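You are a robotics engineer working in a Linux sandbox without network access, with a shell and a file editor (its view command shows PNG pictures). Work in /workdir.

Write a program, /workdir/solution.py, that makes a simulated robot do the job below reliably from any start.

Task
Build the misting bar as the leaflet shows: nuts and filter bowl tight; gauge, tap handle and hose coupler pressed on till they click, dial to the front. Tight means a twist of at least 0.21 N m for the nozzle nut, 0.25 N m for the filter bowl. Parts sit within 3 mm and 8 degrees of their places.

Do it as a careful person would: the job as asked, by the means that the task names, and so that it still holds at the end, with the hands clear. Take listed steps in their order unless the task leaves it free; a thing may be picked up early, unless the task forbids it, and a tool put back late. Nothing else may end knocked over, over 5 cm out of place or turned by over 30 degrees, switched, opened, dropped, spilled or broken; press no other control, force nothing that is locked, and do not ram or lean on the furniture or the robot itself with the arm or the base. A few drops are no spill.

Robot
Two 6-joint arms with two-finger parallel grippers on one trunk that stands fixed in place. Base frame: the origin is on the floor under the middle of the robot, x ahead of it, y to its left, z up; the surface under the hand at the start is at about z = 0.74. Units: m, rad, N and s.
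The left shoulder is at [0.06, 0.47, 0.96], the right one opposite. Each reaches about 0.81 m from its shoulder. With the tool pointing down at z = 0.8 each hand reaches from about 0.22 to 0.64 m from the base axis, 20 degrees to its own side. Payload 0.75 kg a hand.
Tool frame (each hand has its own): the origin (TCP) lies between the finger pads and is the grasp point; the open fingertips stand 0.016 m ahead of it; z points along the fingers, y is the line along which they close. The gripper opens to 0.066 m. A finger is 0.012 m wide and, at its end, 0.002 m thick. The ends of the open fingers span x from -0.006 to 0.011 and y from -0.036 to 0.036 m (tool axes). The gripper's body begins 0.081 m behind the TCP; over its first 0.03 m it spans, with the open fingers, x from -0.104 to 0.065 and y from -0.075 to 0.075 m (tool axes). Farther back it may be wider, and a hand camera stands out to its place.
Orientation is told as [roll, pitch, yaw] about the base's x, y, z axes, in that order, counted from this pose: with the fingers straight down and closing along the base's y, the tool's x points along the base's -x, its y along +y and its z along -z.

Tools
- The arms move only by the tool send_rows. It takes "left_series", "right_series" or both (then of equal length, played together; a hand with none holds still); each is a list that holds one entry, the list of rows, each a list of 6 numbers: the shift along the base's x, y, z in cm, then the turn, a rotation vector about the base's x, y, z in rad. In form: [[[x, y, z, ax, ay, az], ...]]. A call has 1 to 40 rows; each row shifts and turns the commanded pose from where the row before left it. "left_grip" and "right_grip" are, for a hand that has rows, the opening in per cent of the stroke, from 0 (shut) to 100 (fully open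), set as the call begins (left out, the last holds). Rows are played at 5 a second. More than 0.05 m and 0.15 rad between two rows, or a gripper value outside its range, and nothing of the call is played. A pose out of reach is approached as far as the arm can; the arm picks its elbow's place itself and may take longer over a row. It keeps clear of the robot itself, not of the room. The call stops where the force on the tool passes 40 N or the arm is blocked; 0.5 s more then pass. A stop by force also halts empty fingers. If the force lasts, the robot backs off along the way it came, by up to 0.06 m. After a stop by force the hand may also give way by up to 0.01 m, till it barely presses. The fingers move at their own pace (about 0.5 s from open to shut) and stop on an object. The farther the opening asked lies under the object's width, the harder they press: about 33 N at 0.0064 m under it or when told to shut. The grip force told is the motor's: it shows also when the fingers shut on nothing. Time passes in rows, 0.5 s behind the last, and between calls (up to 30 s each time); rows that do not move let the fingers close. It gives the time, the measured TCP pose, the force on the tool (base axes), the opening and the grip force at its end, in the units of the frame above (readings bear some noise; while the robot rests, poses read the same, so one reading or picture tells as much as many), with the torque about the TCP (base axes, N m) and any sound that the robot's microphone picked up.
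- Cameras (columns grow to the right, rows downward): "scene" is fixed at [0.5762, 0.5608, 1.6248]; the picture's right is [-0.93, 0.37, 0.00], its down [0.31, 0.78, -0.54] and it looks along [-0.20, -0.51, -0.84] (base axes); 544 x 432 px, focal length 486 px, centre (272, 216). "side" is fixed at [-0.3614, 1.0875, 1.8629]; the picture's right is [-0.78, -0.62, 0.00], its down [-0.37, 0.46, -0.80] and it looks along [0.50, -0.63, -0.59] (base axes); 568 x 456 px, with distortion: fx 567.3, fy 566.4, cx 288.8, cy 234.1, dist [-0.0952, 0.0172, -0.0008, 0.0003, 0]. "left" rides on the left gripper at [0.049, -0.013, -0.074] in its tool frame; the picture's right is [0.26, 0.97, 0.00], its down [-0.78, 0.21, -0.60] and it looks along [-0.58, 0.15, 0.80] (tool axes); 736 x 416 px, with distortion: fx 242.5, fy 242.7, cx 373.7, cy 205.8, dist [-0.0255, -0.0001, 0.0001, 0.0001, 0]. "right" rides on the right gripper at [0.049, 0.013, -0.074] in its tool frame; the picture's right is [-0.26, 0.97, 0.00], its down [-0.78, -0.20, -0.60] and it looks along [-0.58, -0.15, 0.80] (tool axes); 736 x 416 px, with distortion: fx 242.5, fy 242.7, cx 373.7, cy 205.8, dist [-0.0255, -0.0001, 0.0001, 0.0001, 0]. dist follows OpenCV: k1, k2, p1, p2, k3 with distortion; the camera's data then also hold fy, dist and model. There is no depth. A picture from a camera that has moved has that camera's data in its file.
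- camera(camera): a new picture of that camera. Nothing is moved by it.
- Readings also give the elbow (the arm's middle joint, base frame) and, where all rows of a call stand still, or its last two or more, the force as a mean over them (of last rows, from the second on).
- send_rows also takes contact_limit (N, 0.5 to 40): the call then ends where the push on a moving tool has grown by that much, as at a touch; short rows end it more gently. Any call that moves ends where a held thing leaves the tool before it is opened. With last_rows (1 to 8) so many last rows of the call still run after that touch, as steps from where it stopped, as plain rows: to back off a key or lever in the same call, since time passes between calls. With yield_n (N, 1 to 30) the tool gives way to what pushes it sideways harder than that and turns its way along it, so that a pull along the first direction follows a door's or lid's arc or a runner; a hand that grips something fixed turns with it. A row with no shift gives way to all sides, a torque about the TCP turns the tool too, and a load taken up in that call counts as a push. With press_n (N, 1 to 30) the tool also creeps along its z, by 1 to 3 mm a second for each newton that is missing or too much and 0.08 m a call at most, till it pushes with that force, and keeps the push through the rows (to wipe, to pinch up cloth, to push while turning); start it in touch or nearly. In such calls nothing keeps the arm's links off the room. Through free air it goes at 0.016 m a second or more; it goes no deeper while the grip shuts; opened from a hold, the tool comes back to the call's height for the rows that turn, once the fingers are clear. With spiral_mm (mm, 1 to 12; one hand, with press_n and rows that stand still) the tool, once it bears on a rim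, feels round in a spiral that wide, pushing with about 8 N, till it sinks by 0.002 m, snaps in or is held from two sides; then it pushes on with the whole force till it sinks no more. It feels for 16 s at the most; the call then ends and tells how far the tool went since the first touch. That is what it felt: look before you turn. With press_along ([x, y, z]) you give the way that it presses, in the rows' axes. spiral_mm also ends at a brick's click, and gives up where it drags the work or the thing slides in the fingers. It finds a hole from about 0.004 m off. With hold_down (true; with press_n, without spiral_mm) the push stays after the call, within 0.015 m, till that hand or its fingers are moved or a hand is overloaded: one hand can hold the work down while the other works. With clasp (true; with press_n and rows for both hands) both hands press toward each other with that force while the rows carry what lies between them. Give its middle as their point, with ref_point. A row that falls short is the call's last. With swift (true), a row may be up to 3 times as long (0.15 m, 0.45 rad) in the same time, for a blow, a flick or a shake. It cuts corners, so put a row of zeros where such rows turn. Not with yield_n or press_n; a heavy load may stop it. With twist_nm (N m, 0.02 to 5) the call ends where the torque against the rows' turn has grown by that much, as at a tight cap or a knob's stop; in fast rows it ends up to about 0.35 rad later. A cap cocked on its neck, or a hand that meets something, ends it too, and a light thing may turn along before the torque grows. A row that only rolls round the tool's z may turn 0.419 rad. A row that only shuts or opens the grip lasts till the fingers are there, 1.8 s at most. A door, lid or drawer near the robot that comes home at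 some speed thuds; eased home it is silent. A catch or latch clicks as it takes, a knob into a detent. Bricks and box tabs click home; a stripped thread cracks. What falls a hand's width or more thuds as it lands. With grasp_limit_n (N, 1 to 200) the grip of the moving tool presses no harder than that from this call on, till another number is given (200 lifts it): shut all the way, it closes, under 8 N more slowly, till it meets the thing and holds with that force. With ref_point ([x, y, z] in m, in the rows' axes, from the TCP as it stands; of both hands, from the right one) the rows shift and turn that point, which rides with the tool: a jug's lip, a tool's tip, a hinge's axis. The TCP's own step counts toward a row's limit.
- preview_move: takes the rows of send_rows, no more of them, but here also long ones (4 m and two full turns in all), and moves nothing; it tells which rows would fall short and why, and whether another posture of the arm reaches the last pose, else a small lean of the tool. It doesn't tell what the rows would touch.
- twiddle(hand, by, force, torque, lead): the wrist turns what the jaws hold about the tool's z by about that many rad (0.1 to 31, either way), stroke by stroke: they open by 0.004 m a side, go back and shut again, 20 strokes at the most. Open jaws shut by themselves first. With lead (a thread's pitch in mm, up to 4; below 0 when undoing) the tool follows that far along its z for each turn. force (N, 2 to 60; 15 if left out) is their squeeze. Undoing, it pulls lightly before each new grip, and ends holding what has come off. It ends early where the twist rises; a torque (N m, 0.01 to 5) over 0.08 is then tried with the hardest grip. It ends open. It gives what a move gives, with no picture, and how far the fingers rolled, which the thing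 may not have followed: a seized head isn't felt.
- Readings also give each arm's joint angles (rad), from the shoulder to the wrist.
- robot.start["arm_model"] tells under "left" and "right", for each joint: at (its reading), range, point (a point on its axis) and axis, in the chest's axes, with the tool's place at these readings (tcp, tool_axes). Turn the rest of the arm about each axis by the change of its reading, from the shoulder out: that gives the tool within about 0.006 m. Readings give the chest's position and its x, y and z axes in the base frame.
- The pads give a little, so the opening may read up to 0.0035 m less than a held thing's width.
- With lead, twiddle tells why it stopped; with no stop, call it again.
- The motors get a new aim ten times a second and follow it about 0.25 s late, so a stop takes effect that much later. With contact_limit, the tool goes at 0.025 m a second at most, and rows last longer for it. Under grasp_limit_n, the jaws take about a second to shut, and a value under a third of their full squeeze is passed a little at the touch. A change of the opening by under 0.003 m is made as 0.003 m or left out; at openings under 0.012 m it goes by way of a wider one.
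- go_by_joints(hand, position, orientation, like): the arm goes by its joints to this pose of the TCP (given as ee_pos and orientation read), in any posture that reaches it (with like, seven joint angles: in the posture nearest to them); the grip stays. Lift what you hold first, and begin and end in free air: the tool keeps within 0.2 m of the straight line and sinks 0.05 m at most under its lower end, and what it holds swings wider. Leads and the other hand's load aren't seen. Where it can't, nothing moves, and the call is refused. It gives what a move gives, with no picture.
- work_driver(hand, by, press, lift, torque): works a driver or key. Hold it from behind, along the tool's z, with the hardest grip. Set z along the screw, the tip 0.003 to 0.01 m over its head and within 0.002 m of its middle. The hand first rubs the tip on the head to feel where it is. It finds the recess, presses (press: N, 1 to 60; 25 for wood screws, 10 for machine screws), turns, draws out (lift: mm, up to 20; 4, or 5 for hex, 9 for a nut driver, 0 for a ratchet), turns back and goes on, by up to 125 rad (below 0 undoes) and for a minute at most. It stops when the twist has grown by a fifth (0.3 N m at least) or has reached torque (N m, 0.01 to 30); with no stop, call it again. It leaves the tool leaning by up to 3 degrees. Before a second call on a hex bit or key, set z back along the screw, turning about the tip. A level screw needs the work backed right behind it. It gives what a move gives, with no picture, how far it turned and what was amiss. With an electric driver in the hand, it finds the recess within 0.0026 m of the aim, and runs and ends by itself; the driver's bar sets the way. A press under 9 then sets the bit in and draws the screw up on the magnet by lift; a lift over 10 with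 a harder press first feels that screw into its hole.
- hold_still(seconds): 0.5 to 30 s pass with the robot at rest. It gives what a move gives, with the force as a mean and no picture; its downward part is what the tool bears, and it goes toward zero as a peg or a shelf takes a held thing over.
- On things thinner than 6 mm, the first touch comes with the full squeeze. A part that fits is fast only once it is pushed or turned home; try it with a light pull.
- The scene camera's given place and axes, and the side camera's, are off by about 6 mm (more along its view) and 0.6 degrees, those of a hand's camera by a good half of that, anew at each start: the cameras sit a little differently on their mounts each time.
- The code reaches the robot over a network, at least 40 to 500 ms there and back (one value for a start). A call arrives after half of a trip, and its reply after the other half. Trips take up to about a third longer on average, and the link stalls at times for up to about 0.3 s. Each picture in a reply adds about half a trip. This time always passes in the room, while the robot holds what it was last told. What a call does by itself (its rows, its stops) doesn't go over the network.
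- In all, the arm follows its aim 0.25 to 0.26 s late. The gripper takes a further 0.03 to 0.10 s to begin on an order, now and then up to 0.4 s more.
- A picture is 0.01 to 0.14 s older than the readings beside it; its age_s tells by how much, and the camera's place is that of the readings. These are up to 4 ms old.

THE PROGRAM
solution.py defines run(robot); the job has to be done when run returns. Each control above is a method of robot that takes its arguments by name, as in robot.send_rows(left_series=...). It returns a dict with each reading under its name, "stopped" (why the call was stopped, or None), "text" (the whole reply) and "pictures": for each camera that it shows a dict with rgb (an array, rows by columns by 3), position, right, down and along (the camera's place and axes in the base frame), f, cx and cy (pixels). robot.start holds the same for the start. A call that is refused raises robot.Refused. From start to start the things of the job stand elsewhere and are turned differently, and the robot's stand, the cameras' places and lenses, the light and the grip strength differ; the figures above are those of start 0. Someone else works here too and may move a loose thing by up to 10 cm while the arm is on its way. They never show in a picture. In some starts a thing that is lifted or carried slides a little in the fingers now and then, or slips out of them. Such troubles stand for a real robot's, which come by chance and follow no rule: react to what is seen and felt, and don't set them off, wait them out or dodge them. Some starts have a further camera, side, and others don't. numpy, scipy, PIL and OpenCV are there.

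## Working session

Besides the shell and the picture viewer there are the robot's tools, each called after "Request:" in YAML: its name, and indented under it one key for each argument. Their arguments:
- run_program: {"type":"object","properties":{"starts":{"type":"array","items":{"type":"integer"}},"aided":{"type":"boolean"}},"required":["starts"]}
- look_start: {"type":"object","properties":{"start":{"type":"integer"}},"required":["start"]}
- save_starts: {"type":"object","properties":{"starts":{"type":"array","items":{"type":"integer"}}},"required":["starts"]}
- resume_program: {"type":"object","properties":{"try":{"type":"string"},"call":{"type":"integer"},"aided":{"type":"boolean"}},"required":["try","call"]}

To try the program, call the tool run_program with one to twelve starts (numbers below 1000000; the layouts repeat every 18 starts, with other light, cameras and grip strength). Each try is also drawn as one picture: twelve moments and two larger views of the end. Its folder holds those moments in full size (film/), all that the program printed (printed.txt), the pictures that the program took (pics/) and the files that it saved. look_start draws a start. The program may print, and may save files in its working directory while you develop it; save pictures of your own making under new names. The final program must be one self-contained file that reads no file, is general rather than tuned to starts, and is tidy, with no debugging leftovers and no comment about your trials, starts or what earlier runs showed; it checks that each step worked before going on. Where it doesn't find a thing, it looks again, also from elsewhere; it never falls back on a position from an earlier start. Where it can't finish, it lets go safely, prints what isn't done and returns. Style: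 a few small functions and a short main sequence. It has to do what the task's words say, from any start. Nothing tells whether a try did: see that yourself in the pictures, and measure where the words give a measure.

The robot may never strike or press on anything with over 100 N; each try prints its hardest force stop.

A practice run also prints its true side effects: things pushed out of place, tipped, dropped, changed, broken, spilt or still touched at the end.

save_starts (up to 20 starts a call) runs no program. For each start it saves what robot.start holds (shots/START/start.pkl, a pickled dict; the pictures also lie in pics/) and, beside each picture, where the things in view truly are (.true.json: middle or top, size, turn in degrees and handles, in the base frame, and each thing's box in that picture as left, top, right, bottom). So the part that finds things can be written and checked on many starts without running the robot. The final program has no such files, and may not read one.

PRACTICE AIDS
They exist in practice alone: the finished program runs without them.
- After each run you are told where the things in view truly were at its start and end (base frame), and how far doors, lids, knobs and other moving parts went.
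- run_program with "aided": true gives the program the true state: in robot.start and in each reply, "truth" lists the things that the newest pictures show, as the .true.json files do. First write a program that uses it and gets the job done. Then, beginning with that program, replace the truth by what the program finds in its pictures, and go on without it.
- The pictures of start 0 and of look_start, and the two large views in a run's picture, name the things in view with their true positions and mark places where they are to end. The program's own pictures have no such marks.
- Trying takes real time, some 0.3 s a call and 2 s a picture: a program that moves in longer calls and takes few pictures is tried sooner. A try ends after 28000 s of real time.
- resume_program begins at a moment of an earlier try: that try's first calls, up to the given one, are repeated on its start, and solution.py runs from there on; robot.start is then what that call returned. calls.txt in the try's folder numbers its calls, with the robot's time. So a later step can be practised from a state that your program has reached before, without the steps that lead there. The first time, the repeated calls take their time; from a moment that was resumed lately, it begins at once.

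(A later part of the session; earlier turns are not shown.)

```bash
cd /workdir; cat src/i_job.py; cat tmp/p3.py; cat dev/tail.py
```

```text
# ---------------------------------------------------------------- handling parts

class Seat:
    """Where a part belongs on the manifold and what makes it fast. Heights are those of its foot (mm): where it
    can first touch, where it is let go, where it then rests and where it ends."""

    def __init__(self, kind, y, heights, fasten=None, play=1):
        self.kind, self.y, self.fasten, self.play, self.part = kind, y * MM, fasten, play, None
        self.mouth, self.release, self.rest, self.home = np.array(heights) * MM

    def at(self, bench, height):
        return bench.bar @ pose(p=(0, self.y, height))


def take(bench, arm, part, grasp):
    """Grips a part after two closer looks at it, and lifts it; returns the tool's pose on it."""
    kind, P = part.kind, part.pose @ grasp.G
    turns = [0.03, 0.03, 0.15] if kind.symmetry or abs(part.pose[2, 2]) < 0.95 else [0.02, 0.02, 1e-3]
    bench.use(arm)
    arm.travel(shifted(P, -0.045 * P[:3, 2]), opening=grasp.opening)
    for back in 0.02, 0.008:
        M, shown = bench.check(part, [bench.look(arm)], spread([3 * MM, 3 * MM, 0.5 * MM], turns))
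        if not shown or norm(apply(M, kind.middle) - part.middle) > 8 * MM:
            raise Setback(f'the {kind.name} is not where it was seen')
        part.pose = grounded(kind, M)
        P = part.pose @ grasp.G
        arm.settle(shifted(P, -back * P[:3, 2]), tries=3)
    arm.move(P, rest=1)
    arm.grip(0)
    if not max(grasp.width - 5 * MM, 1.5 * MM) < arm.width < grasp.width + 7 * MM:
        raise Setback(f'the {kind.name} was missed')
    arm.taken_at, G = arm.pose, inv(part.pose) @ arm.pose
    arm.move(shifted(arm.pose, UP * 0.012), arm.within_reach(shifted(arm.pose, UP * 0.035)))
    return G


def in_hand(bench, arm, part, G):
    """Looks at the held part; returns the tool's pose on it."""
    part.pose = arm.pose @ inv(G)
    view, axes = bench.look(arm), np.kron(np.eye(2), arm.pose[:3, :3])
    tool = view.C @ inv(arm.calibration.mount)
    part.pose = tool @ inv(G)
    slid = axes @ spread([3 * MM, 0.7 * MM, 3 * MM], [0.02, 0.2, 0.03]) @ axes.T
    firm = axes @ spread([1.5 * MM, 0.7 * MM, 1.5 * MM], 0.012) @ axes.T
    fits = [bench.check(part, [view], firm), bench.check(part, [view], slid),
            bench.check(part, [view], slid, (16, 11, 7, 4, 3, 2))]
    M, shown = max(fits, key=lambda entry: entry[1] + 0.1 * (entry is fits[0]))
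    if not shown:
        raise Setback(f'the {part.kind.name} does not show in the hand as it was taken')
    log('   in hand', fmt(offset(inv(inv(M) @ tool), inv(G))))  # DEV
    return inv(M) @ tool


def let_go(arm, part, G, opening):
    part.pose, arm.taken_at = arm.pose @ inv(G), None
    arm.grip(opening)
    arm.rise(max(0.03, part.middle[2] + part.kind.height / 2 - arm.pose[2, 3] + 0.025))


def set_down(bench, arm, part, G, grasp, M):
    """Stands or lays the held part on the mat or in its holder, to take it anew."""
    kind = part.kind
    depth = 0.016 if any(norm(M[:3, 3] - holder[:3, 3]) < MM for holder in kind.holders) else 0.005
    arm.travel(shifted(M @ G, UP * (depth + 0.012)))
    arm.settle(shifted(M @ G, UP * (depth + 0.008)), tries=2)
    G = in_hand(bench, arm, part, G)
    arm.settle(shifted(M @ G, UP * depth), 0.8 * MM)
    if arm.sink(shifted(M @ G, UP * depth), depth) > 4 * MM:
        raise Setback(f'the {kind.name} does not get down')
    let_go(arm, part, G, grasp.opening)
    seen, shown = bench.check(part, [bench.look(arm)], spread([3 * MM, 3 * MM, 1 * MM], 0.04))
    if not shown or kind.turn_between(seen, M) > 0.25:
        raise Setback(f'the {kind.name} did not stay as it was set down')
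    part.pose = kind.levelled(grounded(kind, seen))


def insert(bench, arm, part, G, grasp, seat, spin):
    """Lowers the held part into its seat, feeling for the opening, and lets it go."""
    def over(height):
        return seat.at(bench, height) @ spin @ G

    arm.travel(over(seat.mouth + 0.012))
    for attempt in range(9):
        arm.settle(over(seat.mouth + 0.008), tries=2)
        G = in_hand(bench, arm, part, G)
        if arm.strain(over(seat.release)) == np.inf:
            raise Setback(f'the {part.kind.name} has turned in the hand')
        aside = rz(2.4 * attempt) @ [0.5 * MM * np.sqrt(max(attempt - 1, 0)), 0, 0]
        top = shifted(over(seat.mouth + 3 * MM), aside)
        arm.settle(top, 0.7 * MM)
        left = arm.sink(top, seat.mouth + 3 * MM - seat.release)
        log('   sunk, left', fmt(left))  # DEV
        if left < 3 * MM:
            return let_go(arm, part, G, grasp.opening)
        arm.move(top)
    raise Setback(f'the {part.kind.name} does not go in')


def sighted(bench, seat, part, views, play):
    """Looks for a part about its seat and moves it there if it shows; tells whether it sits within the play."""
    kind, fits = part.kind, []
    prior = spread(np.array([0.7, 0.7, 4]) * MM * play, [0.04 * play, 0.04 * play, 0.15 if kind.symmetry else 1e-3])
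    spun = min(kind.spins, key=lambda spin: norm(offset(bench.bar @ spin, part.pose)[3:]))
    last = part.pose
    for height in {seat.rest, seat.home}:
        part.pose = seat.at(bench, height) @ spun
        fits.append(bench.check(part, views, prior, (8 + 2 * play, 7, 4, 3, 2)))
    M, shown = max(fits, key=lambda entry: entry[1])
    due = seat.at(bench, np.clip(M[2, 3], seat.home, seat.rest)) @ spun
    d = offset(M, due)
    sits = shown and norm(d[:2]) < (1.8 + 0.7 * play) * MM and max(abs(d[2]) / (3 * MM), kind.turn_between(M, due) / 0.1) < play
    part.pose, part.fitted = M if shown else last, bool(sits)
    seat.part = part if sits else None
    log('   sighted', '%.2f' % shown, sits, fmt(d), 'z', fmt(M[2, 3]))  # DEV
    return shown


def confirm(bench, seat, part, arm, play=1):
    """Makes sure that a part sits in its seat."""
    sighted(bench, seat, part, [bench.look(arm)], play)
    if not seat.part:
        raise Setback(f'the {part.kind.name} does not sit in its place')


def choose(bench, seat):
    """The loose part and the move that are cheapest, and whether that move ends at the seat."""
    kind, goal, options = seat.kind, seat.at(bench, seat.release), []
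    for part in bench.loose(kind):
        obstacles = bench.scene(part) + BEHIND
        takes = usable(bench.arms, kind, part.pose, obstacles, True)
        options.append((part, obstacles, takes, cheapest(takes, usable(None, kind, goal, obstacles, False, takes))))
    part, _, _, move = min(options, key=lambda option: option[3][0])
    if move[0] < 8:
        return part, move, True
    return min((detour(bench, goal, *option) for option in options), key=lambda option: option[1][0])


def detour(bench, goal, part, obstacles, takes, direct):
    """The best first move by way of a resting place, unless the direct one is better."""
    kind, best = part.kind, (part, direct, True)
    puts = usable(bench.arms, kind, goal, obstacles, False)
    for M in resting_places(kind, bench):
        first = cheapest(takes, usable(None, kind, M, obstacles, False, takes))
        if first[0] + 2 < best[1][0]:
            cost = first[0] + min(cheapest(usable(None, kind, M, obstacles, True, puts), puts)[0], 30) + 2
            best = (part, (cost, *first[1:]), False) if cost < best[1][0] else best
    return best


def bring(bench, seat):
    """Brings a part to its seat, or sets it down so that it can be brought there."""
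    if not bench.loose(seat.kind):
        bench.search(seat.kind, np.array([0, np.sign(seat.y), 0]))
    part, move, direct = choose(bench, seat)
    bench.in_doubt = part
    if move[0] == np.inf:
        raise Setback(f'the {part.kind.name} cannot be reached')
    cost, arm, grasp, part.pose, target = move
    log(part.kind.name, 'direct' if direct else 'detour', arm.hand, 'cost %.1f' % cost, 'lean %.0f' % np.degrees(angle(grasp.G[:3, 2], -UP)), 'w', fmt(grasp.width), show(part.pose), '->', show(target))  # DEV
    spin = inv(seat.at(bench, seat.release)) @ target
    grasp.price += 1
    G = take(bench, arm, part, grasp)
    for either in bench.arms:
        either.clicked = False
    if direct:
        insert(bench, arm, part, G, grasp, seat, spin)
        confirm(bench, seat, part, arm, seat.play)
    else:
        set_down(bench, arm, part, G, grasp, target)
        bench.in_doubt = None
    grasp.price -= 1


# ---------------------------------------------------------------- making parts fast

def tighten(arm, poses, enough):
    """Turns on in small steps till the twist reads enough or the fingers slip; returns the greatest twist."""
    peak = 0
    for M in poses:
        arm.move(M, push=8, rest=2)
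        peak = max(peak, arm.torque[2])
        if peak > enough:
            break
    return peak


def screw(bench, seat, tight):
    """Turns a nut or the bowl home in strokes, and on to more than the twist that counts as tight."""
    part, grasp, twist_read = seat.part, seat.kind.grasps[0], 0
    foot, on_seat, height = np.clip(part.pose[2, 3], seat.home, seat.rest), False, apply(grasp.G, PINCH)[2]
    centre = seat.at(bench, foot + height)[:3, 3]
    arm, lean, first, last = strokes(bench.arms, centre, grasp.opening, bench.scene(part) + BEHIND)
    log('screw', arm.hand, 'lean %.0f' % np.degrees(lean), 'yaws %.2f %.2f' % (first, last))  # DEV

    def at(yaw):
        return pinching(seat.at(bench, foot + height)[:3, 3], lean, yaw)

    def arc(start, end, step=0.12):
        return [at(yaw) for yaw in np.linspace(start, end, int(abs(end - start) / step) + 2)[1:]]

    bench.use(arm)
    arm.travel(shifted(at(first), UP * 0.03), opening=grasp.opening)
    arm.settle(shifted(at(first), UP * 0.012), tries=2)
    for _ in range(int(26 / (first - last)) + 3):
        bench.look(arm)
        arm.settle(at(first), tries=4)
        arm.grip(0)
        arm.move(at(first), push=8)
        if on_seat:
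            twist_read = tighten(arm, arc(first, max(last, first - 1.1), 0.08), 1.9 * tight + 0.3 * abs(lean))
        on_seat = not on_seat and not arm.attempt(*arc(first, last), push=8, twist_nm=0.14, rest=2)
        turn = (first - np.arctan2(-arm.pose[0, 1], arm.pose[1, 1]) + 0.3) % (2 * np.pi) - 0.3
        log('   turned %.2f' % turn, on_seat, '%.2f' % twist_read)  # DEV
        foot = max(foot - turn / np.pi * MM, seat.home)
        part.pose = seat.at(bench, foot)
        arm.grip(grasp.opening)
        if twist_read > tight + 0.06:
            break
        arm.move(at(first - turn), *arc(first - turn, first), rest=1)
        arm.trim()
    arm.rise(0.03)
    confirm(bench, seat, part, arm)
    if twist_read <= tight + 0.06 or part.pose[2, 3] > seat.home + 2.5 * MM:
        raise Setback(f'the {part.kind.name} is not tight')


def tamp(bench, seat):
    """Pushes the ring down round the filter head with the open fingertips, on its high and its low side."""
    part, opening = seat.part, 45 * MM
    for _ in range(4):
        centre, slope = seat.at(bench, seat.home + 9 * MM)[:3, 3], part.pose[:2, 2]
        if part.pose[2, 3] < seat.home + 4 * MM and norm(slope) < 0.1:
            return
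        poses = [pinching(centre, lean, yaw) for lean in LEANS[:5] for yaw in np.arange(24) * np.pi / 12]
        arm, P = handiest(bench.arms, [(20 * abs(P[1::-1, 1] * [1, -1] @ slope), P) for P in poses], opening, BEHIND)
        bench.use(arm)
        arm.travel(shifted(P, UP * 0.028), opening=opening)
        arm.settle(shifted(P, UP * 0.02), 0.7 * MM)
        arm.sink(shifted(P, UP * 0.02), 0.02)
        arm.move(P, push=10, rest=3)
        arm.move(shifted(P, UP * 0.015), shifted(P, UP * 0.045), rest=1)
        confirm(bench, seat, part, arm, seat.play)
    raise Setback('the ring is not down')


def press(bench, seat):
    """Pushes a part home with the shut fingertips till it clicks."""
    part, poses = seat.part, []
    if any(arm.clicked for arm in bench.arms):
        return
    for lean in np.r_[LEANS[:6], -LEANS[1:6]]:
        corner = np.array([4.8 * np.clip(lean / 0.2, -1, 1), 0, 4]) * MM
        for yaw in np.arange(12) * np.pi / 6:
            P = pinching(seat.at(bench, seat.rest + part.kind.height)[:3, 3], lean, yaw)
            poses.append((abs(lean), shifted(P, -P[:3, :3] @ corner)))
    arm, P = handiest(bench.arms, poses, 0, bench.scene(part) + BEHIND)
    bench.use(arm)
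    arm.travel(shifted(P, UP * 0.02))
    arm.grip(0)
    arm.settle(shifted(P, UP * 6 * MM))
    arm.sink(shifted(P, UP * 6 * MM), 6 * MM)
    for push in range(10, 50, 5):
        if arm.clicked or arm.force[2] > 33 or not arm.attempt(P, push=push, rest=3):
            break
    arm.move(shifted(P, UP * 0.004), shifted(P, UP * 0.02))
    arm.grip(0.04)
    confirm(bench, seat, part, arm)
    if not arm.clicked:
        raise Setback(f'the {part.kind.name} has not clicked')


# ---------------------------------------------------------------- the job

def free_hand(arm):
    """Puts what the hand still holds back where it was taken, and lifts the hand clear."""
    arm.move(rest=3)
    if arm.taken_at is not None and arm.width > 1.5 * MM:
        arm.travel(shifted(arm.taken_at, UP * 0.035))
        arm.settle(shifted(arm.taken_at, UP * 0.02))
        arm.sink(shifted(arm.taken_at, UP * 0.02), 0.02)
    arm.taken_at = None
    arm.grip(arm.width + 0.012 * (arm.width > 1.5 * MM))
    arm.rise(0.045)


def recover(bench, seat):
    """Frees the hands after a setback and looks for the part that it concerned: in its seat, else round about."""
    part, place = bench.in_doubt, bench.in_doubt.middle
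    for arm in bench.arms:
        if arm.taken_at is not None:
            place = arm.pose[:3, 3] if arm.width < 1.5 * MM or arm.reply['stopped'] else arm.taken_at[:3, 3]
        if not arm.parked:
            free_hand(arm)
    views = bench.inspect(place * [1, 1, 0])
    near_seat = seeing(views, seat.at(bench, seat.rest)[:3, 3])
    if not (near_seat and sighted(bench, seat, part, near_seat, seat.play)):
        seat.part = None
        bench.parts.remove(part)
        bench.spot([part.kind], views)
    bench.in_doubt = seat.part


def fit(bench, seat):
    """Gets a part into its seat and makes it fast; tells whether that came off."""
    for _ in range(12):
        try:
            if bench.in_doubt:
                recover(bench, seat)
            if not seat.part:
                bring(bench, seat)
            if seat.part:
                if seat.fasten:
                    seat.fasten(bench, seat)
                bench.in_doubt = None
                return True
        except Setback as trouble:
            print(trouble)
            setback(trouble)  # DEV
    return False


def leaflet(bands):
    """The leaflet's steps in their order."""
    return ([Seat(STRAINER, y, (59.4, 40.5, 39.9, 39.9)) for y in OUTLET_Y]
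            + [Seat(NOZZLES[band], y, (68.2, 62.6, 62.1, 62.1)) for y, band in zip(OUTLET_Y, bands)]
            + [Seat(NUT, y, (87.2, 55.5, 55.5, 50.8), partial(screw, tight=0.21)) for y in OUTLET_Y]
            + [Seat(RING, FILTER_Y, (64.5, 63.5, 56, 46), tamp, play=4),
               Seat(SCREEN, FILTER_Y, (59.2, 46.8, 46.3, 46.3)),
               Seat(BOWL, FILTER_Y, (99.5, 57.5, 57.5, 51.5), partial(screw, tight=0.25)),
               Seat(GAUGE, GAUGE_Y, (54.6, 44, 44, 42.1), press),
               Seat(HANDLE, TAP_Y, (57.1, 50.5, 50.5, 48.7), press),
               Seat(COUPLER, SPIGOT_Y, (62.4, 46, 46, 44.3), press)])


def prepare(robot):
    """Calibrates both arms, reads the bands and finds the loose parts."""
    bench = Bench(robot)
    views = bench.survey(bench.arms[1]) + bench.survey(bench.arms[0])
    [dump('survey', v, share=v.share) for v in views]  # DEV
    bench.read_bands(views)
    for _ in range(2):
        bench.spot([STRAINER, *NOZZLES.values(), NUT, RING, SCREEN, BOWL, GAUGE, HANDLE, COUPLER], views)
    return bench


def finish(bench):
    for arm in bench.arms:
        if not arm.parked:
            free_hand(arm)
            arm.park()


def run(robot):
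    bench = prepare(robot)
    steps = leaflet(bench.bands)
    while steps and fit(bench, steps[0]):
        steps.pop(0)
    finish(bench)
    print('Not done: ' + ', '.join(seat.kind.name for seat in steps) if steps else 'The misting bar is built.')
import sys; sys.path.insert(0,'/workdir/dev')
from off import *
b=restored(sys.argv[1],int(sys.argv[2])); seat=leaflet(b.bands)[int(sys.argv[2])]; kind=seat.kind; goal=seat.at(b,seat.release)
desc=lambda pair,e:'%s l%.0f w%.0f c%.1f'%(pair[0].hand[0],np.degrees(np.arctan2(pair[1].G[0,2]+pair[1].G[1,2],-pair[1].G[2,2])),pair[1].width*1e3,e[0])
top=lambda d:', '.join(desc(p,e) for p,e in sorted(d.items(),key=lambda t:t[1][0]) if p[1].price%1==0)[:420]
for part in b.loose(kind):
    ob=b.scene(part)+BEHIND; print(show(part.pose))
    takes=usable(b.arms,kind,part.pose,ob,True); print('takes',top(takes))
    puts=usable(b.arms,kind,goal,ob,False); print('puts',top(puts))
    res=[]
    for M in resting_places(kind,b):
        f=cheapest(takes,usable(None,kind,M,ob,False,takes)); s=cheapest(usable(None,kind,M,ob,True,puts),puts); res.append((min(f[0],99)+min(s[0],99),f[0],s[0],show(M)))
    print(len(res)); [print('  %.1f %.1f %.1f %s'%r) for r in sorted(res)[:3]]


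# ================================================================ DEV harness
import pickle, time, glob, traceback
np.set_printoptions(precision=4, suppress=True, linewidth=190)
DEV = dict(n=0, log=None, trace=None, pic=0, limit=1600, setbacks=0, t0=time.time(), cpu=0)
def fmt(a, k=1e3, n=1): return '[' + ' '.join(f'{v*k:.{n}f}' for v in np.ravel(a)) + ']'
def show(M): return fmt(M[:3, 3]) + ' tilt %.0f dir %.0f yaw %.0f' % (np.degrees(angle(M[:3, 2], UP)), np.degrees(np.arctan2(M[1, 2], M[0, 2])), np.degrees(np.arctan2(-M[0, 1], M[1, 1])))
def tlog(*a):
    if DEV['trace'] is None: DEV['trace'] = open('trace.txt', 'w')
    print(DEV['n'], *a, file=DEV['trace'], flush=True)
def log(*a):
    if DEV['log'] is None: DEV['log'] = open('notes.txt', 'w')
    print(DEV['n'], *a, file=DEV['log'], flush=True); tlog('##', *a)
def trace(arm, rows, push):
    r = arm.reply; P = arm.calibration.true(arm.goal)
    extra = ' | '.join(l for l in r['text'].split('\n') if not l.startswith(('clock', 'left_', 'right_', 'chest', 'left joints', 'right joints', 'stops so far', 'taken')))
    tlog(arm.hand[0], rows, 'p%d' % push if push else '', 'e', fmt(arm.error(P)[:3]), fmt(arm.error(P)[3:], n=0), 'z %.1f' % (apply(arm.pose, PINCH)[2] * 1e3), 'w %.1f' % (arm.width * 1e3), 'F', fmt(arm.force, 1), 'T', fmt(arm.torque, 1, 2), extra[:200])
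def note_look(bench, arm, view, share, met):
    dump('look', view, bar=bench.bar, parts=parts_of(bench), hand=arm.hand, read=arm.read, mount=arm.calibration.mount, width=arm.width)
    tlog('   look bar %.2f %d' % (share, met), fmt(bench.bar[:2, 3]), fmt(rotvec(bench.bar[:3, :3])[2]), 'cam %.2f' % view.share)
def picture_of(V, pts=(), s=2, roi=None):
    im = cv2.resize(np.clip(V.rgb[..., ::-1], 0, 255).astype(np.uint8), None, fx=s, fy=s, interpolation=cv2.INTER_CUBIC)
    for X, col in zip(pts, [(0, 255, 0), (255, 0, 255), (0, 255, 255)] * 9):
        for p in V.pixels(X): cv2.circle(im, tuple(np.round(((p + .5) * s - .5) * 8).astype(int).tolist()), 7, col, -1, cv2.LINE_AA, 3)
    if roi is not None:
        x, y, r = roi; im = cv2.getRectSubPix(im, (int(2 * r * s), int(2 * r * s)), (float(np.clip(x, r, 735 - r) * s), float(np.clip(y, r, 415 - r) * s)))
    return cv2.rotate(im, cv2.ROTATE_180)
def note_fit(part, M, view, scene, share, gain, good):
    tlog('   fit', part.kind.name, 'share %.2f gain %.2f good %.2f' % (share, gain, good), fmt(offset(M, part.pose)[:3]), fmt(offset(M, part.pose)[3:], n=0))
    cv2.imwrite('v%04d.jpg' % DEV['n'], picture_of(view, [view.edges(part.kind.shape.at(M), scene, 0.02)[0]], 2, (*view.pixels(apply(M, part.kind.middle)), 100)))
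class Abort(Exception): pass
def dump(kind, view, **more):
    if 'dump' not in DEV: DEV['dump'] = open('views.pkl', 'wb')
    pickle.dump(dict(what=kind, lens=view.lens, C=view.C, free=np.packbits(view.free), **more), DEV['dump']); DEV['dump'].flush()
def parts_of(bench): return [(p.kind.name, p.pose, p.fitted) for p in bench.parts]
def setback(trouble):
    log('SETBACK', trouble); DEV['setbacks'] += 1
    if DEV['setbacks'] > SETBACKS: raise Abort('setbacks')
class Counted:
    def __init__(s, robot): s._r = robot; s.start = robot.start; s.Refused = robot.Refused
    def __getattr__(s, name):
        f = getattr(s._r, name)
        def g(**kw):
            if DEV['n'] > DEV['limit']: raise Abort('call limit')
            r = f(**kw); DEV['n'] += 1
            for p in r.get('pictures', {}).values(): p['call'] = DEV['n']
            if name == 'camera': cv2.imwrite('p%04d.png' % DEV['n'], np.asarray(r['pictures'][kw['camera']]['rgb'])[..., ::-1], [cv2.IMWRITE_PNG_COMPRESSION, 1])
            return r
        return g
KINDS = {k.name: k for k in (STRAINER, *NOZZLES.values(), NUT, RING, SCREEN, BOWL, GAUGE, HANDLE, COUPLER)}
def store(bench, k):
    pickle.dump(dict(k=k, n=DEV['n'], bar=bench.bar, bands=bench.bands, parts=[(p.kind.name, p.pose, p.fitted) for p in bench.parts],
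                     arms=[({a: v for a, v in vars(arm).items() if a not in ('robot', 'reply', 'calibration')}, vars(arm.calibration)) for arm in bench.arms]), open('state_%02d.pkl' % k, 'wb'))
def restore(robot, file):
    d = pickle.load(open(file, 'rb')); bench = Bench(robot); bench.bar, bench.bands = d['bar'], d['bands']; DEV['n'] = d['n']; DEV['limit'] += d['n']
    for name, M, fitted in d['parts']:
        bench.parts.append(Part(KINDS[name], M)); bench.parts[-1].fitted = fitted
    for arm, (a, c) in zip(bench.arms, d['arms']): vars(arm).update(a); vars(arm.calibration).update(c)
    return bench, d['k']
def run(robot):
    robot = Counted(robot)
    try:
        bench, k0 = restore(robot, RESUME) if RESUME else (prepare(robot), 0)
        log('bands', [NOZZLES[b].name for b in bench.bands], 'cpu %.0f' % time.process_time())
        ok = True
        for k, seat in enumerate(leaflet(bench.bands)):
            if k in STEPS and (k >= k0 or AGAIN):
                store(bench, k); log('== STEP', k, seat.kind.name, 'real %.0f cpu %.0f' % (time.time() - DEV['t0'], time.process_time()))
                if not fit(bench, seat):
                    log('FAILED', k); print('FAILED', k, seat.kind.name); ok = False
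                    if not GO_ON: break
        store(bench, 18)
        finish(bench)
        log('END', ok, 'real %.0f cpu %.0f' % (time.time() - DEV['t0'], time.process_time()))
    except Abort as e:
        log('ABORT', e, 'real %.0f cpu %.0f' % (time.time() - DEV['t0'], time.process_time())); print('ABORT', e)
    except Exception:
        log('CRASH', traceback.format_exc()); raise
```

```bash
cd /workdir; cat src/c_vision.py src/d_arm.py
```

```text
# ---------------------------------------------------------------- vision

OPPONENT = np.array([[.2, .2, .2], [.8, -.8, 0], [.4, .4, -.8]], np.float32)


def is_mat(rgb):
    r, g, b = np.moveaxis(rgb, -1, 0)
    return (g > 1.12 * r) & (b > 1.1 * r) & (np.abs(b - g) < 0.22 * g) & (g > 45) & (g < 2 * r)


def shade(shape, who, normals):
    return shape.rgb[who] * (0.67 + 0.33 * np.maximum(normals[:, 2:], -0.3))


class View:
    """A picture, white-balanced on the mat, with its camera's pose."""

    def __init__(self, picture, C):
        self.lens = {key: value for key, value in picture.items() if key != 'rgb'}
        self.C = C
        rgb = cv2.GaussianBlur(np.asarray(picture['rgb'], np.float32), (0, 0), 0.7)
        mat = rgb[::3, ::3][is_mat(rgb[::3, ::3])]
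        self.rgb = rgb * (MAT / np.median(mat, 0)).astype(np.float32) if len(mat) > 300 else rgb
        self.free = np.ones(rgb.shape[:2], np.uint8)

    def distort(self, xy):
        k1, k2, p1, p2 = self.lens.get('dist', np.zeros(4))[:4]
        x, y = xy[..., 0], xy[..., 1]
        r2 = x * x + y * y
        g = 1 + r2 * (k1 + r2 * k2)
        return np.stack([x * g + 2 * p1 * x * y + p2 * (r2 + 2 * x * x),
                         y * g + p1 * (r2 + 2 * y * y) + 2 * p2 * x * y], -1)

    def scale(self):
        return np.array([self.lens['f'], self.lens.get('fy', self.lens['f'])]), (self.lens['cx'], self.lens['cy'])

    def pixels(self, X, C=None):
        Y, (f, centre) = apply(inv(self.C if C is None else C), X), self.scale()
        uv = self.distort(Y[..., :2] / np.maximum(Y[..., 2:], 0.35 * norm(Y)[..., None])) * f + centre
        return np.where(Y[..., 2:] > 0.35 * norm(Y)[..., None], uv, -999.)

    def rays(self, uv):
        f, centre = self.scale()
        xy = seen = (uv - centre) / f
        for _ in range(6):
            xy = xy + seen - self.distort(xy)
        return unit(np.c_[xy, np.ones(len(xy))]) @ self.C[:3, :3].T

    @staticmethod
    def sample(image, uv):
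        flat = uv.reshape(-1, 2).astype(np.float32)
        grid = np.pad(flat, ((0, 1024 - len(flat) % 1024), (0, 0))).reshape(-1, 1024, 2)
        out = cv2.remap(image, grid[..., 0], grid[..., 1], cv2.INTER_LINEAR)
        return out.reshape(-1, *image.shape[2:])[:len(flat)].reshape(uv.shape[:-1] + image.shape[2:])

    def shows(self, uv):
        return self.sample(self.free, uv) > 0

    def hide_fingers(self, mount, opening):
        """Takes the hand's own fingers out of the picture's usable part."""
        f, centre = self.scale()
        for corners in both_fingers(FINGER_WEDGE, opening) + both_fingers(FINGER_BASE, opening):
            chords = corners[:, None, None] + np.linspace(0, 1, 12)[:, None] * (corners - corners[:, None])[:, :, None]
            Y = apply(inv(mount), chords.reshape(-1, 3))
            xy = (Y[:, :2] / Y[:, 2:])[Y[:, 2] > 0.3 * norm(Y)]
            hull = cv2.convexHull(xy.astype(np.float32))[:, 0]
            ring = hull[:, None] + np.linspace(0, 1, 8)[:, None] * (np.roll(hull, -1, 0) - hull)[:, None]
            cv2.fillPoly(self.free, [np.round(self.distort(ring.reshape(-1, 2)) * f + centre).astype(np.int32)], 0)
        self.free = cv2.erode(self.free, np.ones((3, 3), np.uint8))

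    def normals(self, X, neighbours):
        return unit(self.pixels(neighbours) - self.pixels(X))[:, ::-1] * [1, -1]

    def edges(self, shape, others=None, gap=0.025):
        """The shape's visible edge points, their normals in the picture and the colour step due across them."""
        eye, scene = self.C[:3, 3], shape + others
        j, U, beside = shape.outline(eye, gap)
        keep = self.shows(self.pixels(shape.points(j, U)))
        j, U, X, beside = j[keep], U[keep], shape.points(j, U)[keep], shape.points(j, beside)[keep]
        uv, n = self.pixels(X), self.normals(X, beside)
        who, far, N = scene.cast(eye, self.rays(np.r_[uv - 0.8 * n, uv + 0.8 * n]))
        before, after = (shade(scene, who, N) @ OPPONENT.T).reshape(2, -1, 3)
        who, far, step = who.reshape(2, -1), far.reshape(2, -1) - norm(X - eye), after - before
        keep = (((who == j) & (np.abs(far) < 8 * MM)).any(0) & ((far > -2 * MM) | (who == j)).all(0)
                & (who >= 0).all(0) & (norm(step) > 12))
        self.last_outline = j[keep], U[keep]  # DEV
        return X[keep], n[keep], step[keep]

    def search(self, X, n, step, span):
        """For each edge point, how far along n the colour step most like the one due lies, and a weight."""
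        t = np.arange(-span - 2, span + 3)
        uv, along_edge = self.pixels(X)[:, None] + t[:, None] * n[:, None], n[:, None, ::-1] * [1, -1]
        profile = sum(self.sample(self.rgb, uv + k * along_edge) for k in (-1, 0, 1)) @ OPPONENT.T / 3
        change, free = profile[:, 2:] - profile[:, :-2], self.shows(uv)
        size, like = norm(change), np.einsum('ktc,kc->kt', change, unit(step))
        merit = np.minimum(like ** 2 / (size + 1e-6) / norm(step)[:, None] * 2, 1) * (like > 0.6 * size)
        merit = (merit * (free[:, 2:] & free[:, :-2]))[:, 1:-1]
        merit *= (size[:, 1:-1] >= size[:, 2:]) & (size[:, 1:-1] >= size[:, :-2])
        best, k = (merit * np.exp(-0.5 * (t[2:-2] / span) ** 2)).argmax(1), np.arange(len(X))
        left, peak, right = size[k, best], size[k, best + 1], size[k, best + 2]
        fraction = np.clip(0.5 * (left - right) / np.minimum(left - 2 * peak + right, -1e-6), -.5, .5)
        return t[best + 2] + fraction, np.where((merit[k, best] > 0.2) & (peak > 4), np.minimum(peak / 15, 1), 0)

    def slopes(self, X, n, centre):
        """How the points move along n in the picture under a twist about the centre."""
        uv = self.pixels(X)
        g = np.stack([((self.pixels(X + 1e-5 * e) - uv) * n).sum(1) / 1e-5 for e in np.eye(3)], 1)
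        return np.c_[g, np.cross(X - centre, g)]


def align(views, edges_of, centre, prior, spans):
    """The twist about the centre that lays model edges on those in the views.

    edges_of(view, motion) gives the edges of the moved model; prior is the twist's information matrix.
    Returns the motion, the information that the pictures gave, and the share and number of edge points met."""
    motion, known = np.eye(4), []
    for k, span in enumerate(spans):
        if k % 2 == 0:
            known = [(apply(inv(motion), X), n, step) for X, n, step in (edges_of(v, motion) for v in views)]
        pivot, rows = apply(motion, centre), []
        for view, (X, n, step) in zip(views, known):
            X = apply(motion, X)
            rows.append(np.c_[view.slopes(X, n, pivot), np.transpose(view.search(X, n, step, span))])
        J, d, w = np.split(np.concatenate(rows), [6, 7], 1)
        d, w, x = d[:, 0], w[:, 0], np.zeros(6)
        moved = np.r_[pivot - centre, rotvec(motion[:3, :3])]
        for width in span / np.array([2, 3, 4, 5]):
            weight = w / (1 + ((d - J @ x) / width) ** 2) ** 2 / (2 * width) ** 2
            information = J.T @ (J * weight[:, None])
            x = np.linalg.solve(information + prior, J.T @ (weight * d) - prior @ moved)
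        motion = twist(x, pivot) @ motion
    met = ((w > 0) & (np.abs(d - J @ x) < 1)).sum()
    return motion, information, met / max(len(d), 1), met


def spread(shift, turn):
    """The information matrix of a pose known to within these deviations."""
    return np.diag(1 / np.r_[np.broadcast_to(shift, 3), np.broadcast_to(turn, 3)] ** 2)


def find_mount(pictures, hand):
    """The hand camera's pose in the tool frame, from the fingers' edges in (picture, opening) pairs."""
    views = [View(picture, MOUNT[hand]) for picture, _ in pictures]
    openings = {id(view): opening for view, (_, opening) in zip(views, pictures)}

    def edges_of(view, motion):
        found = []
        for lines, side in zip(both_fingers(FINGER_EDGES, openings[id(view)]), (-1, 1)):
            middle = apply(motion, [3 * MM, side * (openings[id(view)] / 2 + 3 * MM), -15 * MM])
            for (a, b), t in zip(apply(motion, lines), ((.05, .8, 14), (.25, .75, 4), (.06, .7, 14))):
                X = a + np.linspace(*t)[:, None] * (b - a)
                n = view.normals(X, X + 1e-3 * (b - a))
                found.append(np.c_[X, n * np.sign(((view.pixels(X) - view.pixels(middle)) * n).sum(1))[:, None]])
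        X, n = np.split(np.concatenate(found), [3], 1)
        return X, n, np.tile([45., -20, -5], (len(X), 1))

    motion = align(views, edges_of, MOUNT[hand][:3, 3], spread(4 * MM, 0.007), (26, 16, 10, 5, 3, 3))[0]
    return inv(motion) @ MOUNT[hand]


def find_bench(view, shape):
    """A rough camera pose, by matching the mat's pattern seen from above with the bench's."""
    def grid(xs, ys):
        return np.stack(np.broadcast_arrays(xs[:, None], ys[None], 0.), -1)

    cell = 8 * MM
    xs, ys = np.arange(-34, 23) * cell, np.arange(-62, 63) * cell
    model = grid(xs, ys)
    who = shape.cast(UP * 50, unit(model.reshape(-1, 3) - UP * 50))[0].reshape(model.shape[:2])
    pattern = np.where(who == 1, 1, np.where(who == 0, -1, -2)).astype(np.float32)
    seen = np.where(is_mat(view.rgb), 1, -1).astype(np.float32) * view.free
    ground, eye, ranked = grid(np.arange(-54, 43) * cell, np.arange(-92, 93) * cell), view.C[:3, 3], []
    for roll in np.radians([-7, -3.5, 0, 3.5, 7]):
        for pitch in np.radians([-7, -3.5, 0, 3.5, 7]):
            for yaw in np.radians(np.arange(-18, 19, 3)):
                C = twist(np.array([0, 0, 0, roll, pitch, yaw]), eye) @ view.C
                above = view.sample(seen, view.pixels(ground, C))
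                match = cv2.matchTemplate(above, pattern, cv2.TM_CCORR)
                i, k = np.unravel_index(match.argmax(), match.shape)
                cover = np.abs(above[i:i + len(xs), k:k + len(ys)] * pattern).sum()
                ranked.append((2.5 * match[i, k] - 1.5 * cover, shifted(C, model[0, 0] - ground[i, k])))
    return [C for _, C in sorted(ranked, key=lambda entry: -entry[0])[:6]]


# ---------------------------------------------------------------- an arm: calibration and motion

BENCH_GUESS = pose(p=(0.495, -0.03, 0.748))
ERROR_SD = np.r_[.02, .02, .02, .05, .05, .07, .08, .1, .005, .012, .012, .12, [.5 * MM] * 3, [.003] * 3]
LOOK_NOISE = np.linalg.inv(spread(0.35 * MM, 0.0015))


def screws(points, axes, at):
    """The twists at a point that turns about these axes give."""
    return np.c_[np.cross(axes, at - points), axes].T


class Calibration:
    """Joint offsets, the bench's place and the tool's offset, fitted to where the camera saw itself."""

    def __init__(self, hand):
        self.hand, self.mount = hand, MOUNT[hand]
        self.x, self.covariance, self.sightings = np.zeros(18), np.diag(ERROR_SD ** 2), []

    def frames(self):
        return twist(self.x[6:12], np.zeros(3)) @ inv(BENCH_GUESS), twist(self.x[12:], np.zeros(3))

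    def true(self, read):
        """The tool's true pose on the bench for a pose as the robot reads it."""
        base, tool = self.frames()
        return base @ forward(self.hand, inverse(self.hand, read) + self.x[:6])[0] @ tool

    def joints(self, M):
        """The joint readings at which the tool truly has the pose M."""
        base, tool = self.frames()
        return inverse(self.hand, inv(base) @ M @ inv(tool)) - self.x[:6]

    def read(self, M):
        return forward(self.hand, self.joints(M))[0]

    def camera(self, read):
        """The camera's pose and its derivatives by the calibration's numbers."""
        base, tool = self.frames()
        M, points, axes = forward(self.hand, inverse(self.hand, read) + self.x[:6])
        M = base @ M @ tool
        C, still = M @ self.mount, np.zeros((3, 3))
        return C, np.c_[screws(apply(base, points), axes @ base[:3, :3].T, C[:3, 3]),
                        np.r_[np.eye(3), still], screws(self.x[6:9], np.eye(3), C[:3, 3]),
                        np.r_[M[:3, :3], still], screws(M[:3, 3], M[:3, :3].T, C[:3, 3])]

    def learn(self, read, C, information):
        self.sightings.append((read, C, np.linalg.inv(np.linalg.inv(information + np.eye(6)) + LOOK_NOISE)))
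        for _ in range(5 if len(self.sightings) < 6 else 1):
            H, g = np.diag(ERROR_SD ** -2), -self.x / ERROR_SD ** 2
            for read, C, W in self.sightings:
                expected, A = self.camera(read)
                r = offset(C, expected)
                W = W / (1 + r @ W @ r / 40 * (len(self.sightings) >= 6))
                H, g = H + A.T @ W @ A, g + A.T @ W @ r
            self.covariance = np.linalg.inv(H)
            self.x = self.x + self.covariance @ g

    def place(self, view, read, shape, others=None):
        """Sets the view's camera pose from the bench in its picture and learns from it; tells whether it could."""
        expected, A = self.camera(read)
        doubt = 2 * A @ self.covariance @ A.T + 2 * LOOK_NOISE
        blur = np.sqrt(np.trace(doubt[:3, :3]) / 0.2 ** 2 + np.trace(doubt[3:, 3:])) * view.lens['f']
        view.C, tries = expected, []
        spans = (20, 14, 9, 5, 3, 3) if blur > 5 else (5, 3, 3)
        prior = spread(0.02, 0.06) if blur > 40 else np.linalg.inv(doubt)
        for view.C in find_bench(view, shape) if blur > 40 else [expected]:
            motion, information, share, met = align(
                [view], lambda v, m: v.edges(shape.at(m), others and others.at(m)), view.C[:3, 3], prior, spans)
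            tries.append((share * (met > (150 if blur > 5 else 40)), inv(motion) @ view.C, information))
        share, C, information = max(tries, key=lambda entry: entry[0])
        view.C, view.share, view.blur = (C if share > 0.5 else expected), share, blur
        if share > 0.5:
            self.learn(read, C, information)
        return share > 0.5
```

```bash
cd /workdir; cat src/e_find.py src/h_bench.py; cat dev/off.py; cat tmp/ed.py tmp/v.py
```

```text
# ---------------------------------------------------------------- finding parts

def misfit(seen, due, darkest=0.55):
    """From 0 to 1, how unlike the colour due a colour is, whatever the light on it."""
    light, light_due = seen.mean(-1), due.mean(-1)
    hue, hue_due = seen - light[..., None], due - light_due[..., None]
    k = np.clip((hue * hue_due).sum(-1) / ((hue_due ** 2).sum(-1) + 1), 0.85 * darkest, 1.6)[..., None]
    off_hue = norm(hue - k * hue_due) / (4 + 0.07 * light + 0.18 * norm(k * hue_due))
    off_light = (light - np.clip(light, darkest * light_due, 1.3 * light_due + 12)) / (8 + 0.08 * light)
    return 1 - np.exp(-off_hue ** 2 - off_light ** 2)


class Patch:
    """A square of a view round a point, to compare with shapes drawn there."""
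    SIZE = 45

    def __init__(self, view, centre, radius, scene):
        self.eye = view.C[:3, 3]
        across = unit(np.cross(centre - self.eye, view.C[:3, 0]))
        self.axes = np.array([across, unit(np.cross(centre - self.eye, across))])
        self.cell = radius / (self.SIZE // 2)
        X = centre + (np.indices((self.SIZE, self.SIZE))[::-1].reshape(2, -1).T * self.cell - radius) @ self.axes
        self.rays, self.seen = unit(X - self.eye), view.sample(view.rgb, view.pixels(X))
        self.free = view.shows(view.pixels(X))
        who, self.far, N = scene.cast(self.eye, self.rays)
        self.plain, self.gains = np.where(who >= 0, misfit(self.seen, shade(scene, who, N), 0.5), 0.8), {}

    def compare(self, shape):
        """How much better the shape explains the pixels, how many it explains, and how many it covers."""
        who, far, N = shape.cast(self.eye, self.rays)
        front = (far < self.far) & self.free
        wrong = misfit(self.seen[front], shade(shape, who[front], N[front]))
        return np.array([(self.plain[front] - wrong).sum(), (1 - wrong).sum(), front.sum()])

    def slide(self, shape, shifts):
        """Roughly how much better the shape explains the pixels at each of these shifts."""
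        who, far, _ = shape.cast(self.eye, self.rays)
        total, square = 0, (self.SIZE, self.SIZE)
        for rgb in set(map(tuple, shape.rgb)):
            if rgb not in self.gains:
                gain = (self.plain - misfit(self.seen, np.array(rgb), 0.45)) * self.free
                self.gains[rgb] = gain.reshape(square).astype(np.float32)
            stencil = ((far < self.far) & (shape.rgb == rgb).all(1)[who]).reshape(square).astype(np.float32)
            total = total + cv2.filter2D(self.gains[rgb], -1, stencil, borderType=cv2.BORDER_CONSTANT)
        return View.sample(total, shifts @ self.axes.T / self.cell + self.SIZE // 2)


def blobs(view, kind, scene):
    """Points on the table under the patches of a kind's colour that the scene does not explain."""
    rgb, eye = view.rgb[::2, ::2], view.C[:3, 3]
    mask = (misfit(rgb, np.array(kind.colour, np.float32), 0.4) < 0.5) & (view.free[::2, ::2] > 0)
    rays = view.rays(np.argwhere(mask)[:, ::-1] * 2.)
    X = eye + rays * (kind.key_height - eye[2]) / np.minimum(rays[:, 2:], -0.01)
    keep = (norm(X - eye) < 0.42) & on_table(X)
    who, _, N = scene.cast(eye, rays[keep])
    keep[keep] = (who >= 0) & (misfit(rgb[mask][keep], shade(scene, who, N), 0.5) > 0.6)
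    mask[mask] = keep
    mask = cv2.morphologyEx(mask.astype(np.uint8), cv2.MORPH_OPEN, np.ones((2, 2), np.uint8))
    _, _, stats, middles = cv2.connectedComponentsWithStats(mask)
    rays = view.rays(middles[1:] * 2 - 1)
    far = (kind.key_height - eye[2]) / np.minimum(rays[:, 2], -0.01)
    area = stats[1:, 4] * (2 * far / view.lens['f']) ** 2
    return [(a, point) for a, point in zip(area, eye + rays * far[:, None]) if a > 25 * MM ** 2]


def refine(kind, M, views, scene, prior, spans=(6, 4, 3, 3, 2)):
    """The part's pose fitted to its edges in the views, and the share of them that was met."""
    motion, _, share, _ = align(views, lambda v, m: v.edges(kind.shape.at(m @ M), scene, 0.012),
                                apply(M, kind.middle), prior, spans)
    return motion @ M, share


def nearby(scene, point, reach=0.07):
    """The solids that may show round a point."""
    return Shape([s for s, near in zip(scene.solids, norm(scene.pose[:, :3, 3] - point) < scene.radius + reach) if near])


def on_table(X):
    return (np.abs(X[..., 0] + 0.04) < 0.21) & (np.abs(X[..., 1]) < 0.59)


def ground(X):
    """The height of the mat or the table under points."""
    return np.where((np.abs(X[..., 0] + 0.05) < 0.17) & (np.abs(X[..., 1]) < 0.44), 0, TABLE_Z * MM)


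def seeing(views, point, most=4):
    """The nearest views that show a point."""
    near = [v for v in views if v.shows(v.pixels(point)) and norm(v.C[:3, 3] - point) < 0.45]
    return sorted(near, key=lambda v: norm(v.C[:3, 3] - point))[:most]


def resting_poses(kind, point, patches, scene):
    """For each way in which a part can rest, the few poses near a point that suit the patches' colours best."""
    steps = np.linspace(-0.7, 0.7, 21) * kind.extent
    eye = point * [1, 1, 0] + 5 * UP
    floor = point * [1, 1, 0] + np.stack(np.meshgrid(steps, steps, [0]), -1).reshape(-1, 3)
    top = eye[2] - scene.cast(eye, unit(floor - eye))[1]
    floor[:, 2] = np.where(np.abs(top) < 0.025, top, ground(floor))
    places = np.r_[floor, np.minimum(floor, [1, 1, 3.5 * MM])]
    guesses = []
    for R, height in kind.rests:
        centre = np.r_[point[:2], height]
        shape = kind.shape.at(pose(R, centre - R @ kind.middle))
        gains = sum(patch.slide(shape, places + UP * height - centre) for patch in patches)
        guesses.append((gains.max(), pose(R, places[gains.argmax()] + UP * height - R @ kind.middle)))
    chosen = []
    for _, M in sorted(guesses, key=lambda guess: -guess[0]):
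        alike = [other for other in chosen if abs(M[2, 2] - other[2, 2]) + abs(M[2, 0] - other[2, 0]) < 0.01]
        if len(alike) < 3 and all(kind.turn_between(M, other) > 0.5 for other in alike):
            chosen.append(M)
    return chosen


def recognise(kind, point, views, scene):
    """The poses near a point in which the views show a part of this kind, each as (merit, kind, pose)."""
    scene, views, found = nearby(scene, point), seeing(views, point), []
    patches = [Patch(v, point, 1.7 * kind.extent, scene) for v in views]

    def colours(M):
        gain, good, covered = sum(patch.compare(kind.shape.at(M)) for patch in patches)
        return gain / len(patches) * (patches[0].cell / MM) ** 2, good / (covered + 5)

    for M in resting_poses(kind, point, patches, scene) if views else []:
        if colours(M)[1] > 0.4:
            tilt = 0.005 if abs(M[2, 2]) > 0.99 else 0.15
            M, share = refine(kind, M, views, scene, spread(3 * MM, [tilt, tilt, 0.2]))
            gain, match = colours(M)
            if share > 0.42 and match > 0.55 and gain > 80 and on_table(M[:3, 3]):
                found.append((gain * share, kind, M))
    return found


def detect(kind, views, scene):
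    """The parts of a kind that the views may show on the table, each as (merit, kind, pose)."""
    found, tried = [], []
    for _, point in sorted((blob for v in views for blob in blobs(v, kind, scene)), key=lambda blob: -blob[0]):
        if all(norm((point - other)[:2]) > 0.6 * kind.extent for other in tried):
            here = recognise(kind, point, views, scene)
            found += here
            tried += [point] + [apply(M, kind.middle) for _, _, M in here]
    return found


# ---------------------------------------------------------------- what is known of the bench

class Part:
    def __init__(self, kind, M):
        self.kind, self.pose, self.fitted = kind, kind.levelled(M), False

    @property
    def middle(self):
        return apply(self.pose, self.kind.middle)

    def covers(self, points):
        return norm(points.mean(0) - self.middle) < 0.012 or self.kind.shape.at(self.pose).distance(points) < 0


def grounded(kind, M):
    """The pose let down, or raised, onto the open mat or table if it is nearly on it."""
    X = apply(M, kind.hull)
    gap = (X[:, 2] - ground(X)).min()
    bare = FIXTURES.cast(apply(M, kind.middle) + UP, -UP[None])[0][0] < 2
    return shifted(M, -UP * gap * (bare and abs(gap) < 4 * MM))


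class Bench:
    """The two arms, the manifold's pose and the parts that have been found."""

    def __init__(self, robot):
        self.arms = [Arm(robot, hand) for hand in SIDE]
        self.bar, self.bands, self.parts, self.in_doubt = np.eye(4), [WHITE] * 4, [], None

    def manifold(self, motion=np.eye(4)):
        return manifold(self.bands).at(motion @ self.bar)

    def things(self, but=None):
        shapes = [part.kind.shape.at(part.pose) for part in self.parts if part is not but]
        return Shape(sum((shape.solids for shape in shapes), [])) if shapes else None

    def scene(self, but=None):
        return FIXTURES + self.manifold() + self.things(but)

    def loose(self, kind):
        return [part for part in self.parts if part.kind is kind and not part.fitted]

    def use(self, arm):
        """Gets the other arm out of this one's way."""
        for other in self.arms:
            if other is not arm:
                other.park()

    def look(self, arm):
        """A new view from a hand; the manifold, which can slide, and the arm's calibration follow it."""
        view, things = arm.view(arm.picture(), arm.read, arm.width), self.things()
        centre = apply(self.bar, [0, np.clip(arm.pose[1, 3], -0.2, 0.2), 0.03])
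        motion, _, share, met = align([view], lambda v, m: v.edges(self.manifold(m), FIXTURES + things), centre,
                                      spread([4 * MM, 4 * MM, 1e-5], [1e-5, 1e-5, 0.02]), (16, 10, 6, 4, 3, 3))
        if share > 0.45 and met > 60:
            self.bar = motion @ self.bar
            for part in self.parts:
                part.pose = motion @ part.pose if part.fitted else part.pose
        arm.calibration.place(view, arm.read, FIXTURES + self.manifold(), things)
        note_look(self, arm, view, share, met)  # DEV
        return view

    def survey(self, arm):
        """Calibrates an arm and its camera on five views of its side of the bench."""
        side, shots = SIDE[arm.hand], []
        self.use(arm)
        for x, y, heading, tilt in ((-.05, .12, -.5, -.15), (-.12, .33, .6, -.1), (.03, .35, -.6, .1),
                                    (-.06, .42, -1.3, 0), (-.06, .3, 1.4, 0)):
            arm.travel(arm.viewpoint(np.array([x, y * side, 0]), heading, tilt), opening=STROKE)
            shots.append((arm.picture(), arm.read, arm.width))
            if not arm.calibration.sightings:
                arm.calibration.place(arm.view(*shots[-1]), arm.read, self.scene())
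        arm.calibration = Calibration(arm.hand)
        arm.calibration.mount = find_mount([(picture, opening) for picture, _, opening in shots], arm.hand)
        views = []
        for shot in shots:
            view = arm.view(*shot)
            views += [view] * int(arm.calibration.place(view, shot[1], self.scene()))
        log('survey', arm.hand, [round(v.share, 2) for v in views], np.degrees(arm.calibration.x[:6]).round(1))  # DEV
        return views

    def read_bands(self, views):
        """Reads the colours of the outlets' bands, which tell the nozzles that go there."""
        def likeness(y, rgb):
            band, centre = Shape(turned(rgb, (39.1, 27.8), (46.1, 27.8), at=(0, y, 0))), np.array([0, y, 42.6]) * MM
            return sum(Patch(v, centre, 0.02, self.scene()).compare(band)[1] for v in seeing(views, centre))

        self.bands = [max(NOZZLES, key=lambda rgb: likeness(y, rgb)) for y in OUTLET_Y]

    def spot(self, kinds, views):
        """Takes the parts of these kinds that the views show, and that are not known yet, onto the list."""
        scene = self.scene()
        found = [entry for kind in kinds for entry in detect(kind, views, scene)]
        for merit, kind, M in sorted(found, key=lambda entry: -entry[0]):
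            core = apply(M, (kind.hull + kind.middle) / 2)
            if self.manifold().distance(core) > -2 * MM and not any(part.covers(core) for part in self.parts):
                self.parts.append(Part(kind, grounded(kind, M)))
                log('found', kind.name, round(merit), show(self.parts[-1].pose))  # DEV

    def inspect(self, place):
        """Two views of a place on the bench, from different sides."""
        arm, views = self.arms[int(place[1] < 0)], []
        self.use(arm)
        for heading in -0.7, 0.5:
            poses = [arm.viewpoint(place, heading, tilt) for tilt in (0.05, -0.2, 0.3)]
            arm.travel(next((M for M in poses if arm.strain(M) < np.inf), poses[0]), opening=STROKE)
            views.append(self.look(arm))
        return views

    def search(self, kind, near):
        """Looks all over the table, from a place outward, till a loose part of a kind shows."""
        places = [np.array([x, y, 0]) for y in (0.4, 0.14, -0.14, -0.4) for x in (-0.14, 0.06)]
        for place in sorted(places, key=lambda place: norm(place - near)):
            self.spot([kind], self.inspect(place))
            if self.loose(kind):
                return
        raise Setback(f'no {kind.name} is to be seen')

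    def check(self, part, views, prior, spans=(8, 6, 4, 3, 2)):
        """Fits a part's pose to the views; returns it, and the share of its edges that shows if its colours do."""
        scene = nearby(self.scene(part), part.middle)
        M, share = refine(part.kind, part.pose, views, scene, prior, spans)
        gain, good, covered = sum(Patch(v, apply(M, part.kind.middle), 1.2 * part.kind.extent, scene)
                                  .compare(part.kind.shape.at(M)) for v in views)
        note_fit(part, M, views[-1], scene, share, gain / (covered + 5), good / (covered + 5))  # DEV
        return M, share * (share > 0.25 and good > 0.35 * covered and gain > -0.08 * covered)
import os,sys,pickle,glob,time,json
exec(open('/workdir/dev/build.py').read())
import core
from core import *
from tools import sheet,up
core.log=core.tlog=lambda *a:None
core.note_fit=lambda *a:None
def rundir(name): return glob.glob('/workdir/runs/'+name if '*' in name else '/workdir/runs/'+name.replace('_','_start'))[0]
def entries(name):
    d=rundir(name); out=[]; f=open(d+'/views.pkl','rb')
    while True:
        try: out.append(pickle.load(f))
        except Exception: break
    for e in out: e['dir']=d; e['n']=e['lens']['call']
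    return out
def view_of(e):
    rgb=cv2.imread(e['dir']+'/p%04d.png'%e['n'])[...,::-1]; V=View(dict(e['lens'],rgb=rgb),e['C'])
    V.free=np.unpackbits(e['free']).reshape(V.free.shape); return V
def bench_of(e=None):
    b=Bench.__new__(Bench); b.bar=np.eye(4); b.bands=[ORANGE,BLUE,ORANGE,BLUE]; b.parts=[]
    if e and 'parts' in e:
        b.bar=e['bar']
        for n,M,f in e['parts']: b.parts.append(Part(KINDS[n],M)); b.parts[-1].fitted=f; b.parts[-1].pose=M
    return b
def truth(start):
    f=sorted(glob.glob(f'/workdir/shots/{start%18}/**/*scene*.true.json',recursive=True))[0]; T=json.load(open(f))['things']
    m=T[0]; B=pose(rz(np.radians(m['yaw']+90)),(m['centre'][0],m['centre'][1],0.748))
    return [(t['name'],apply(inv(B),t['centre']),t['tilt']) for t in T[1:]]
class Fake:
    def __init__(s): s.start=pickle.load(open('/workdir/shots/4/start.pkl','rb'))
def restored(name,k):
    return restore(Fake(),rundir(name)+'/state_%02d.pkl'%k)[0]
def sub(f, old, new, cnt=1):
    f='/workdir/src/'+f+'.py' if '/' not in f else f
    s=open(f).read(); assert s.count(old)>=1,(f,old); open(f,'w').write(s.replace(old,new) if cnt==0 else s.replace(old,new,cnt))
def cut(f, a, b, new):
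    f='/workdir/src/'+f+'.py' if '/' not in f else f
    s=open(f).read(); i=s.index(a); j=s.index(b,i) if b else len(s); open(f,'w').write(s[:i]+new+s[j:])
import sys,glob; sys.path.insert(0,'/workdir/dev')
from tools import *
d=glob.glob('/workdir/runs/'+sys.argv[1]+'*')[0]; names=[int(n) for n in sys.argv[2].split(',')]; cols=int(sys.argv[3]) if len(sys.argv)>3 else 4; w=int(sys.argv[4]) if len(sys.argv)>4 else 300
fs=sorted(glob.glob(d+'/v*.jpg')); num=[int(f[-8:-4]) for f in fs]
k=[max(i for i,m in enumerate(num) if m<=n) for n in names]
cv2.imwrite('/workdir/tmp/a.png',sheet([cv2.resize(load(fs[i]),(w,w),interpolation=cv2.INTER_AREA) for i in k],cols,[num[i] for i in k]))
```

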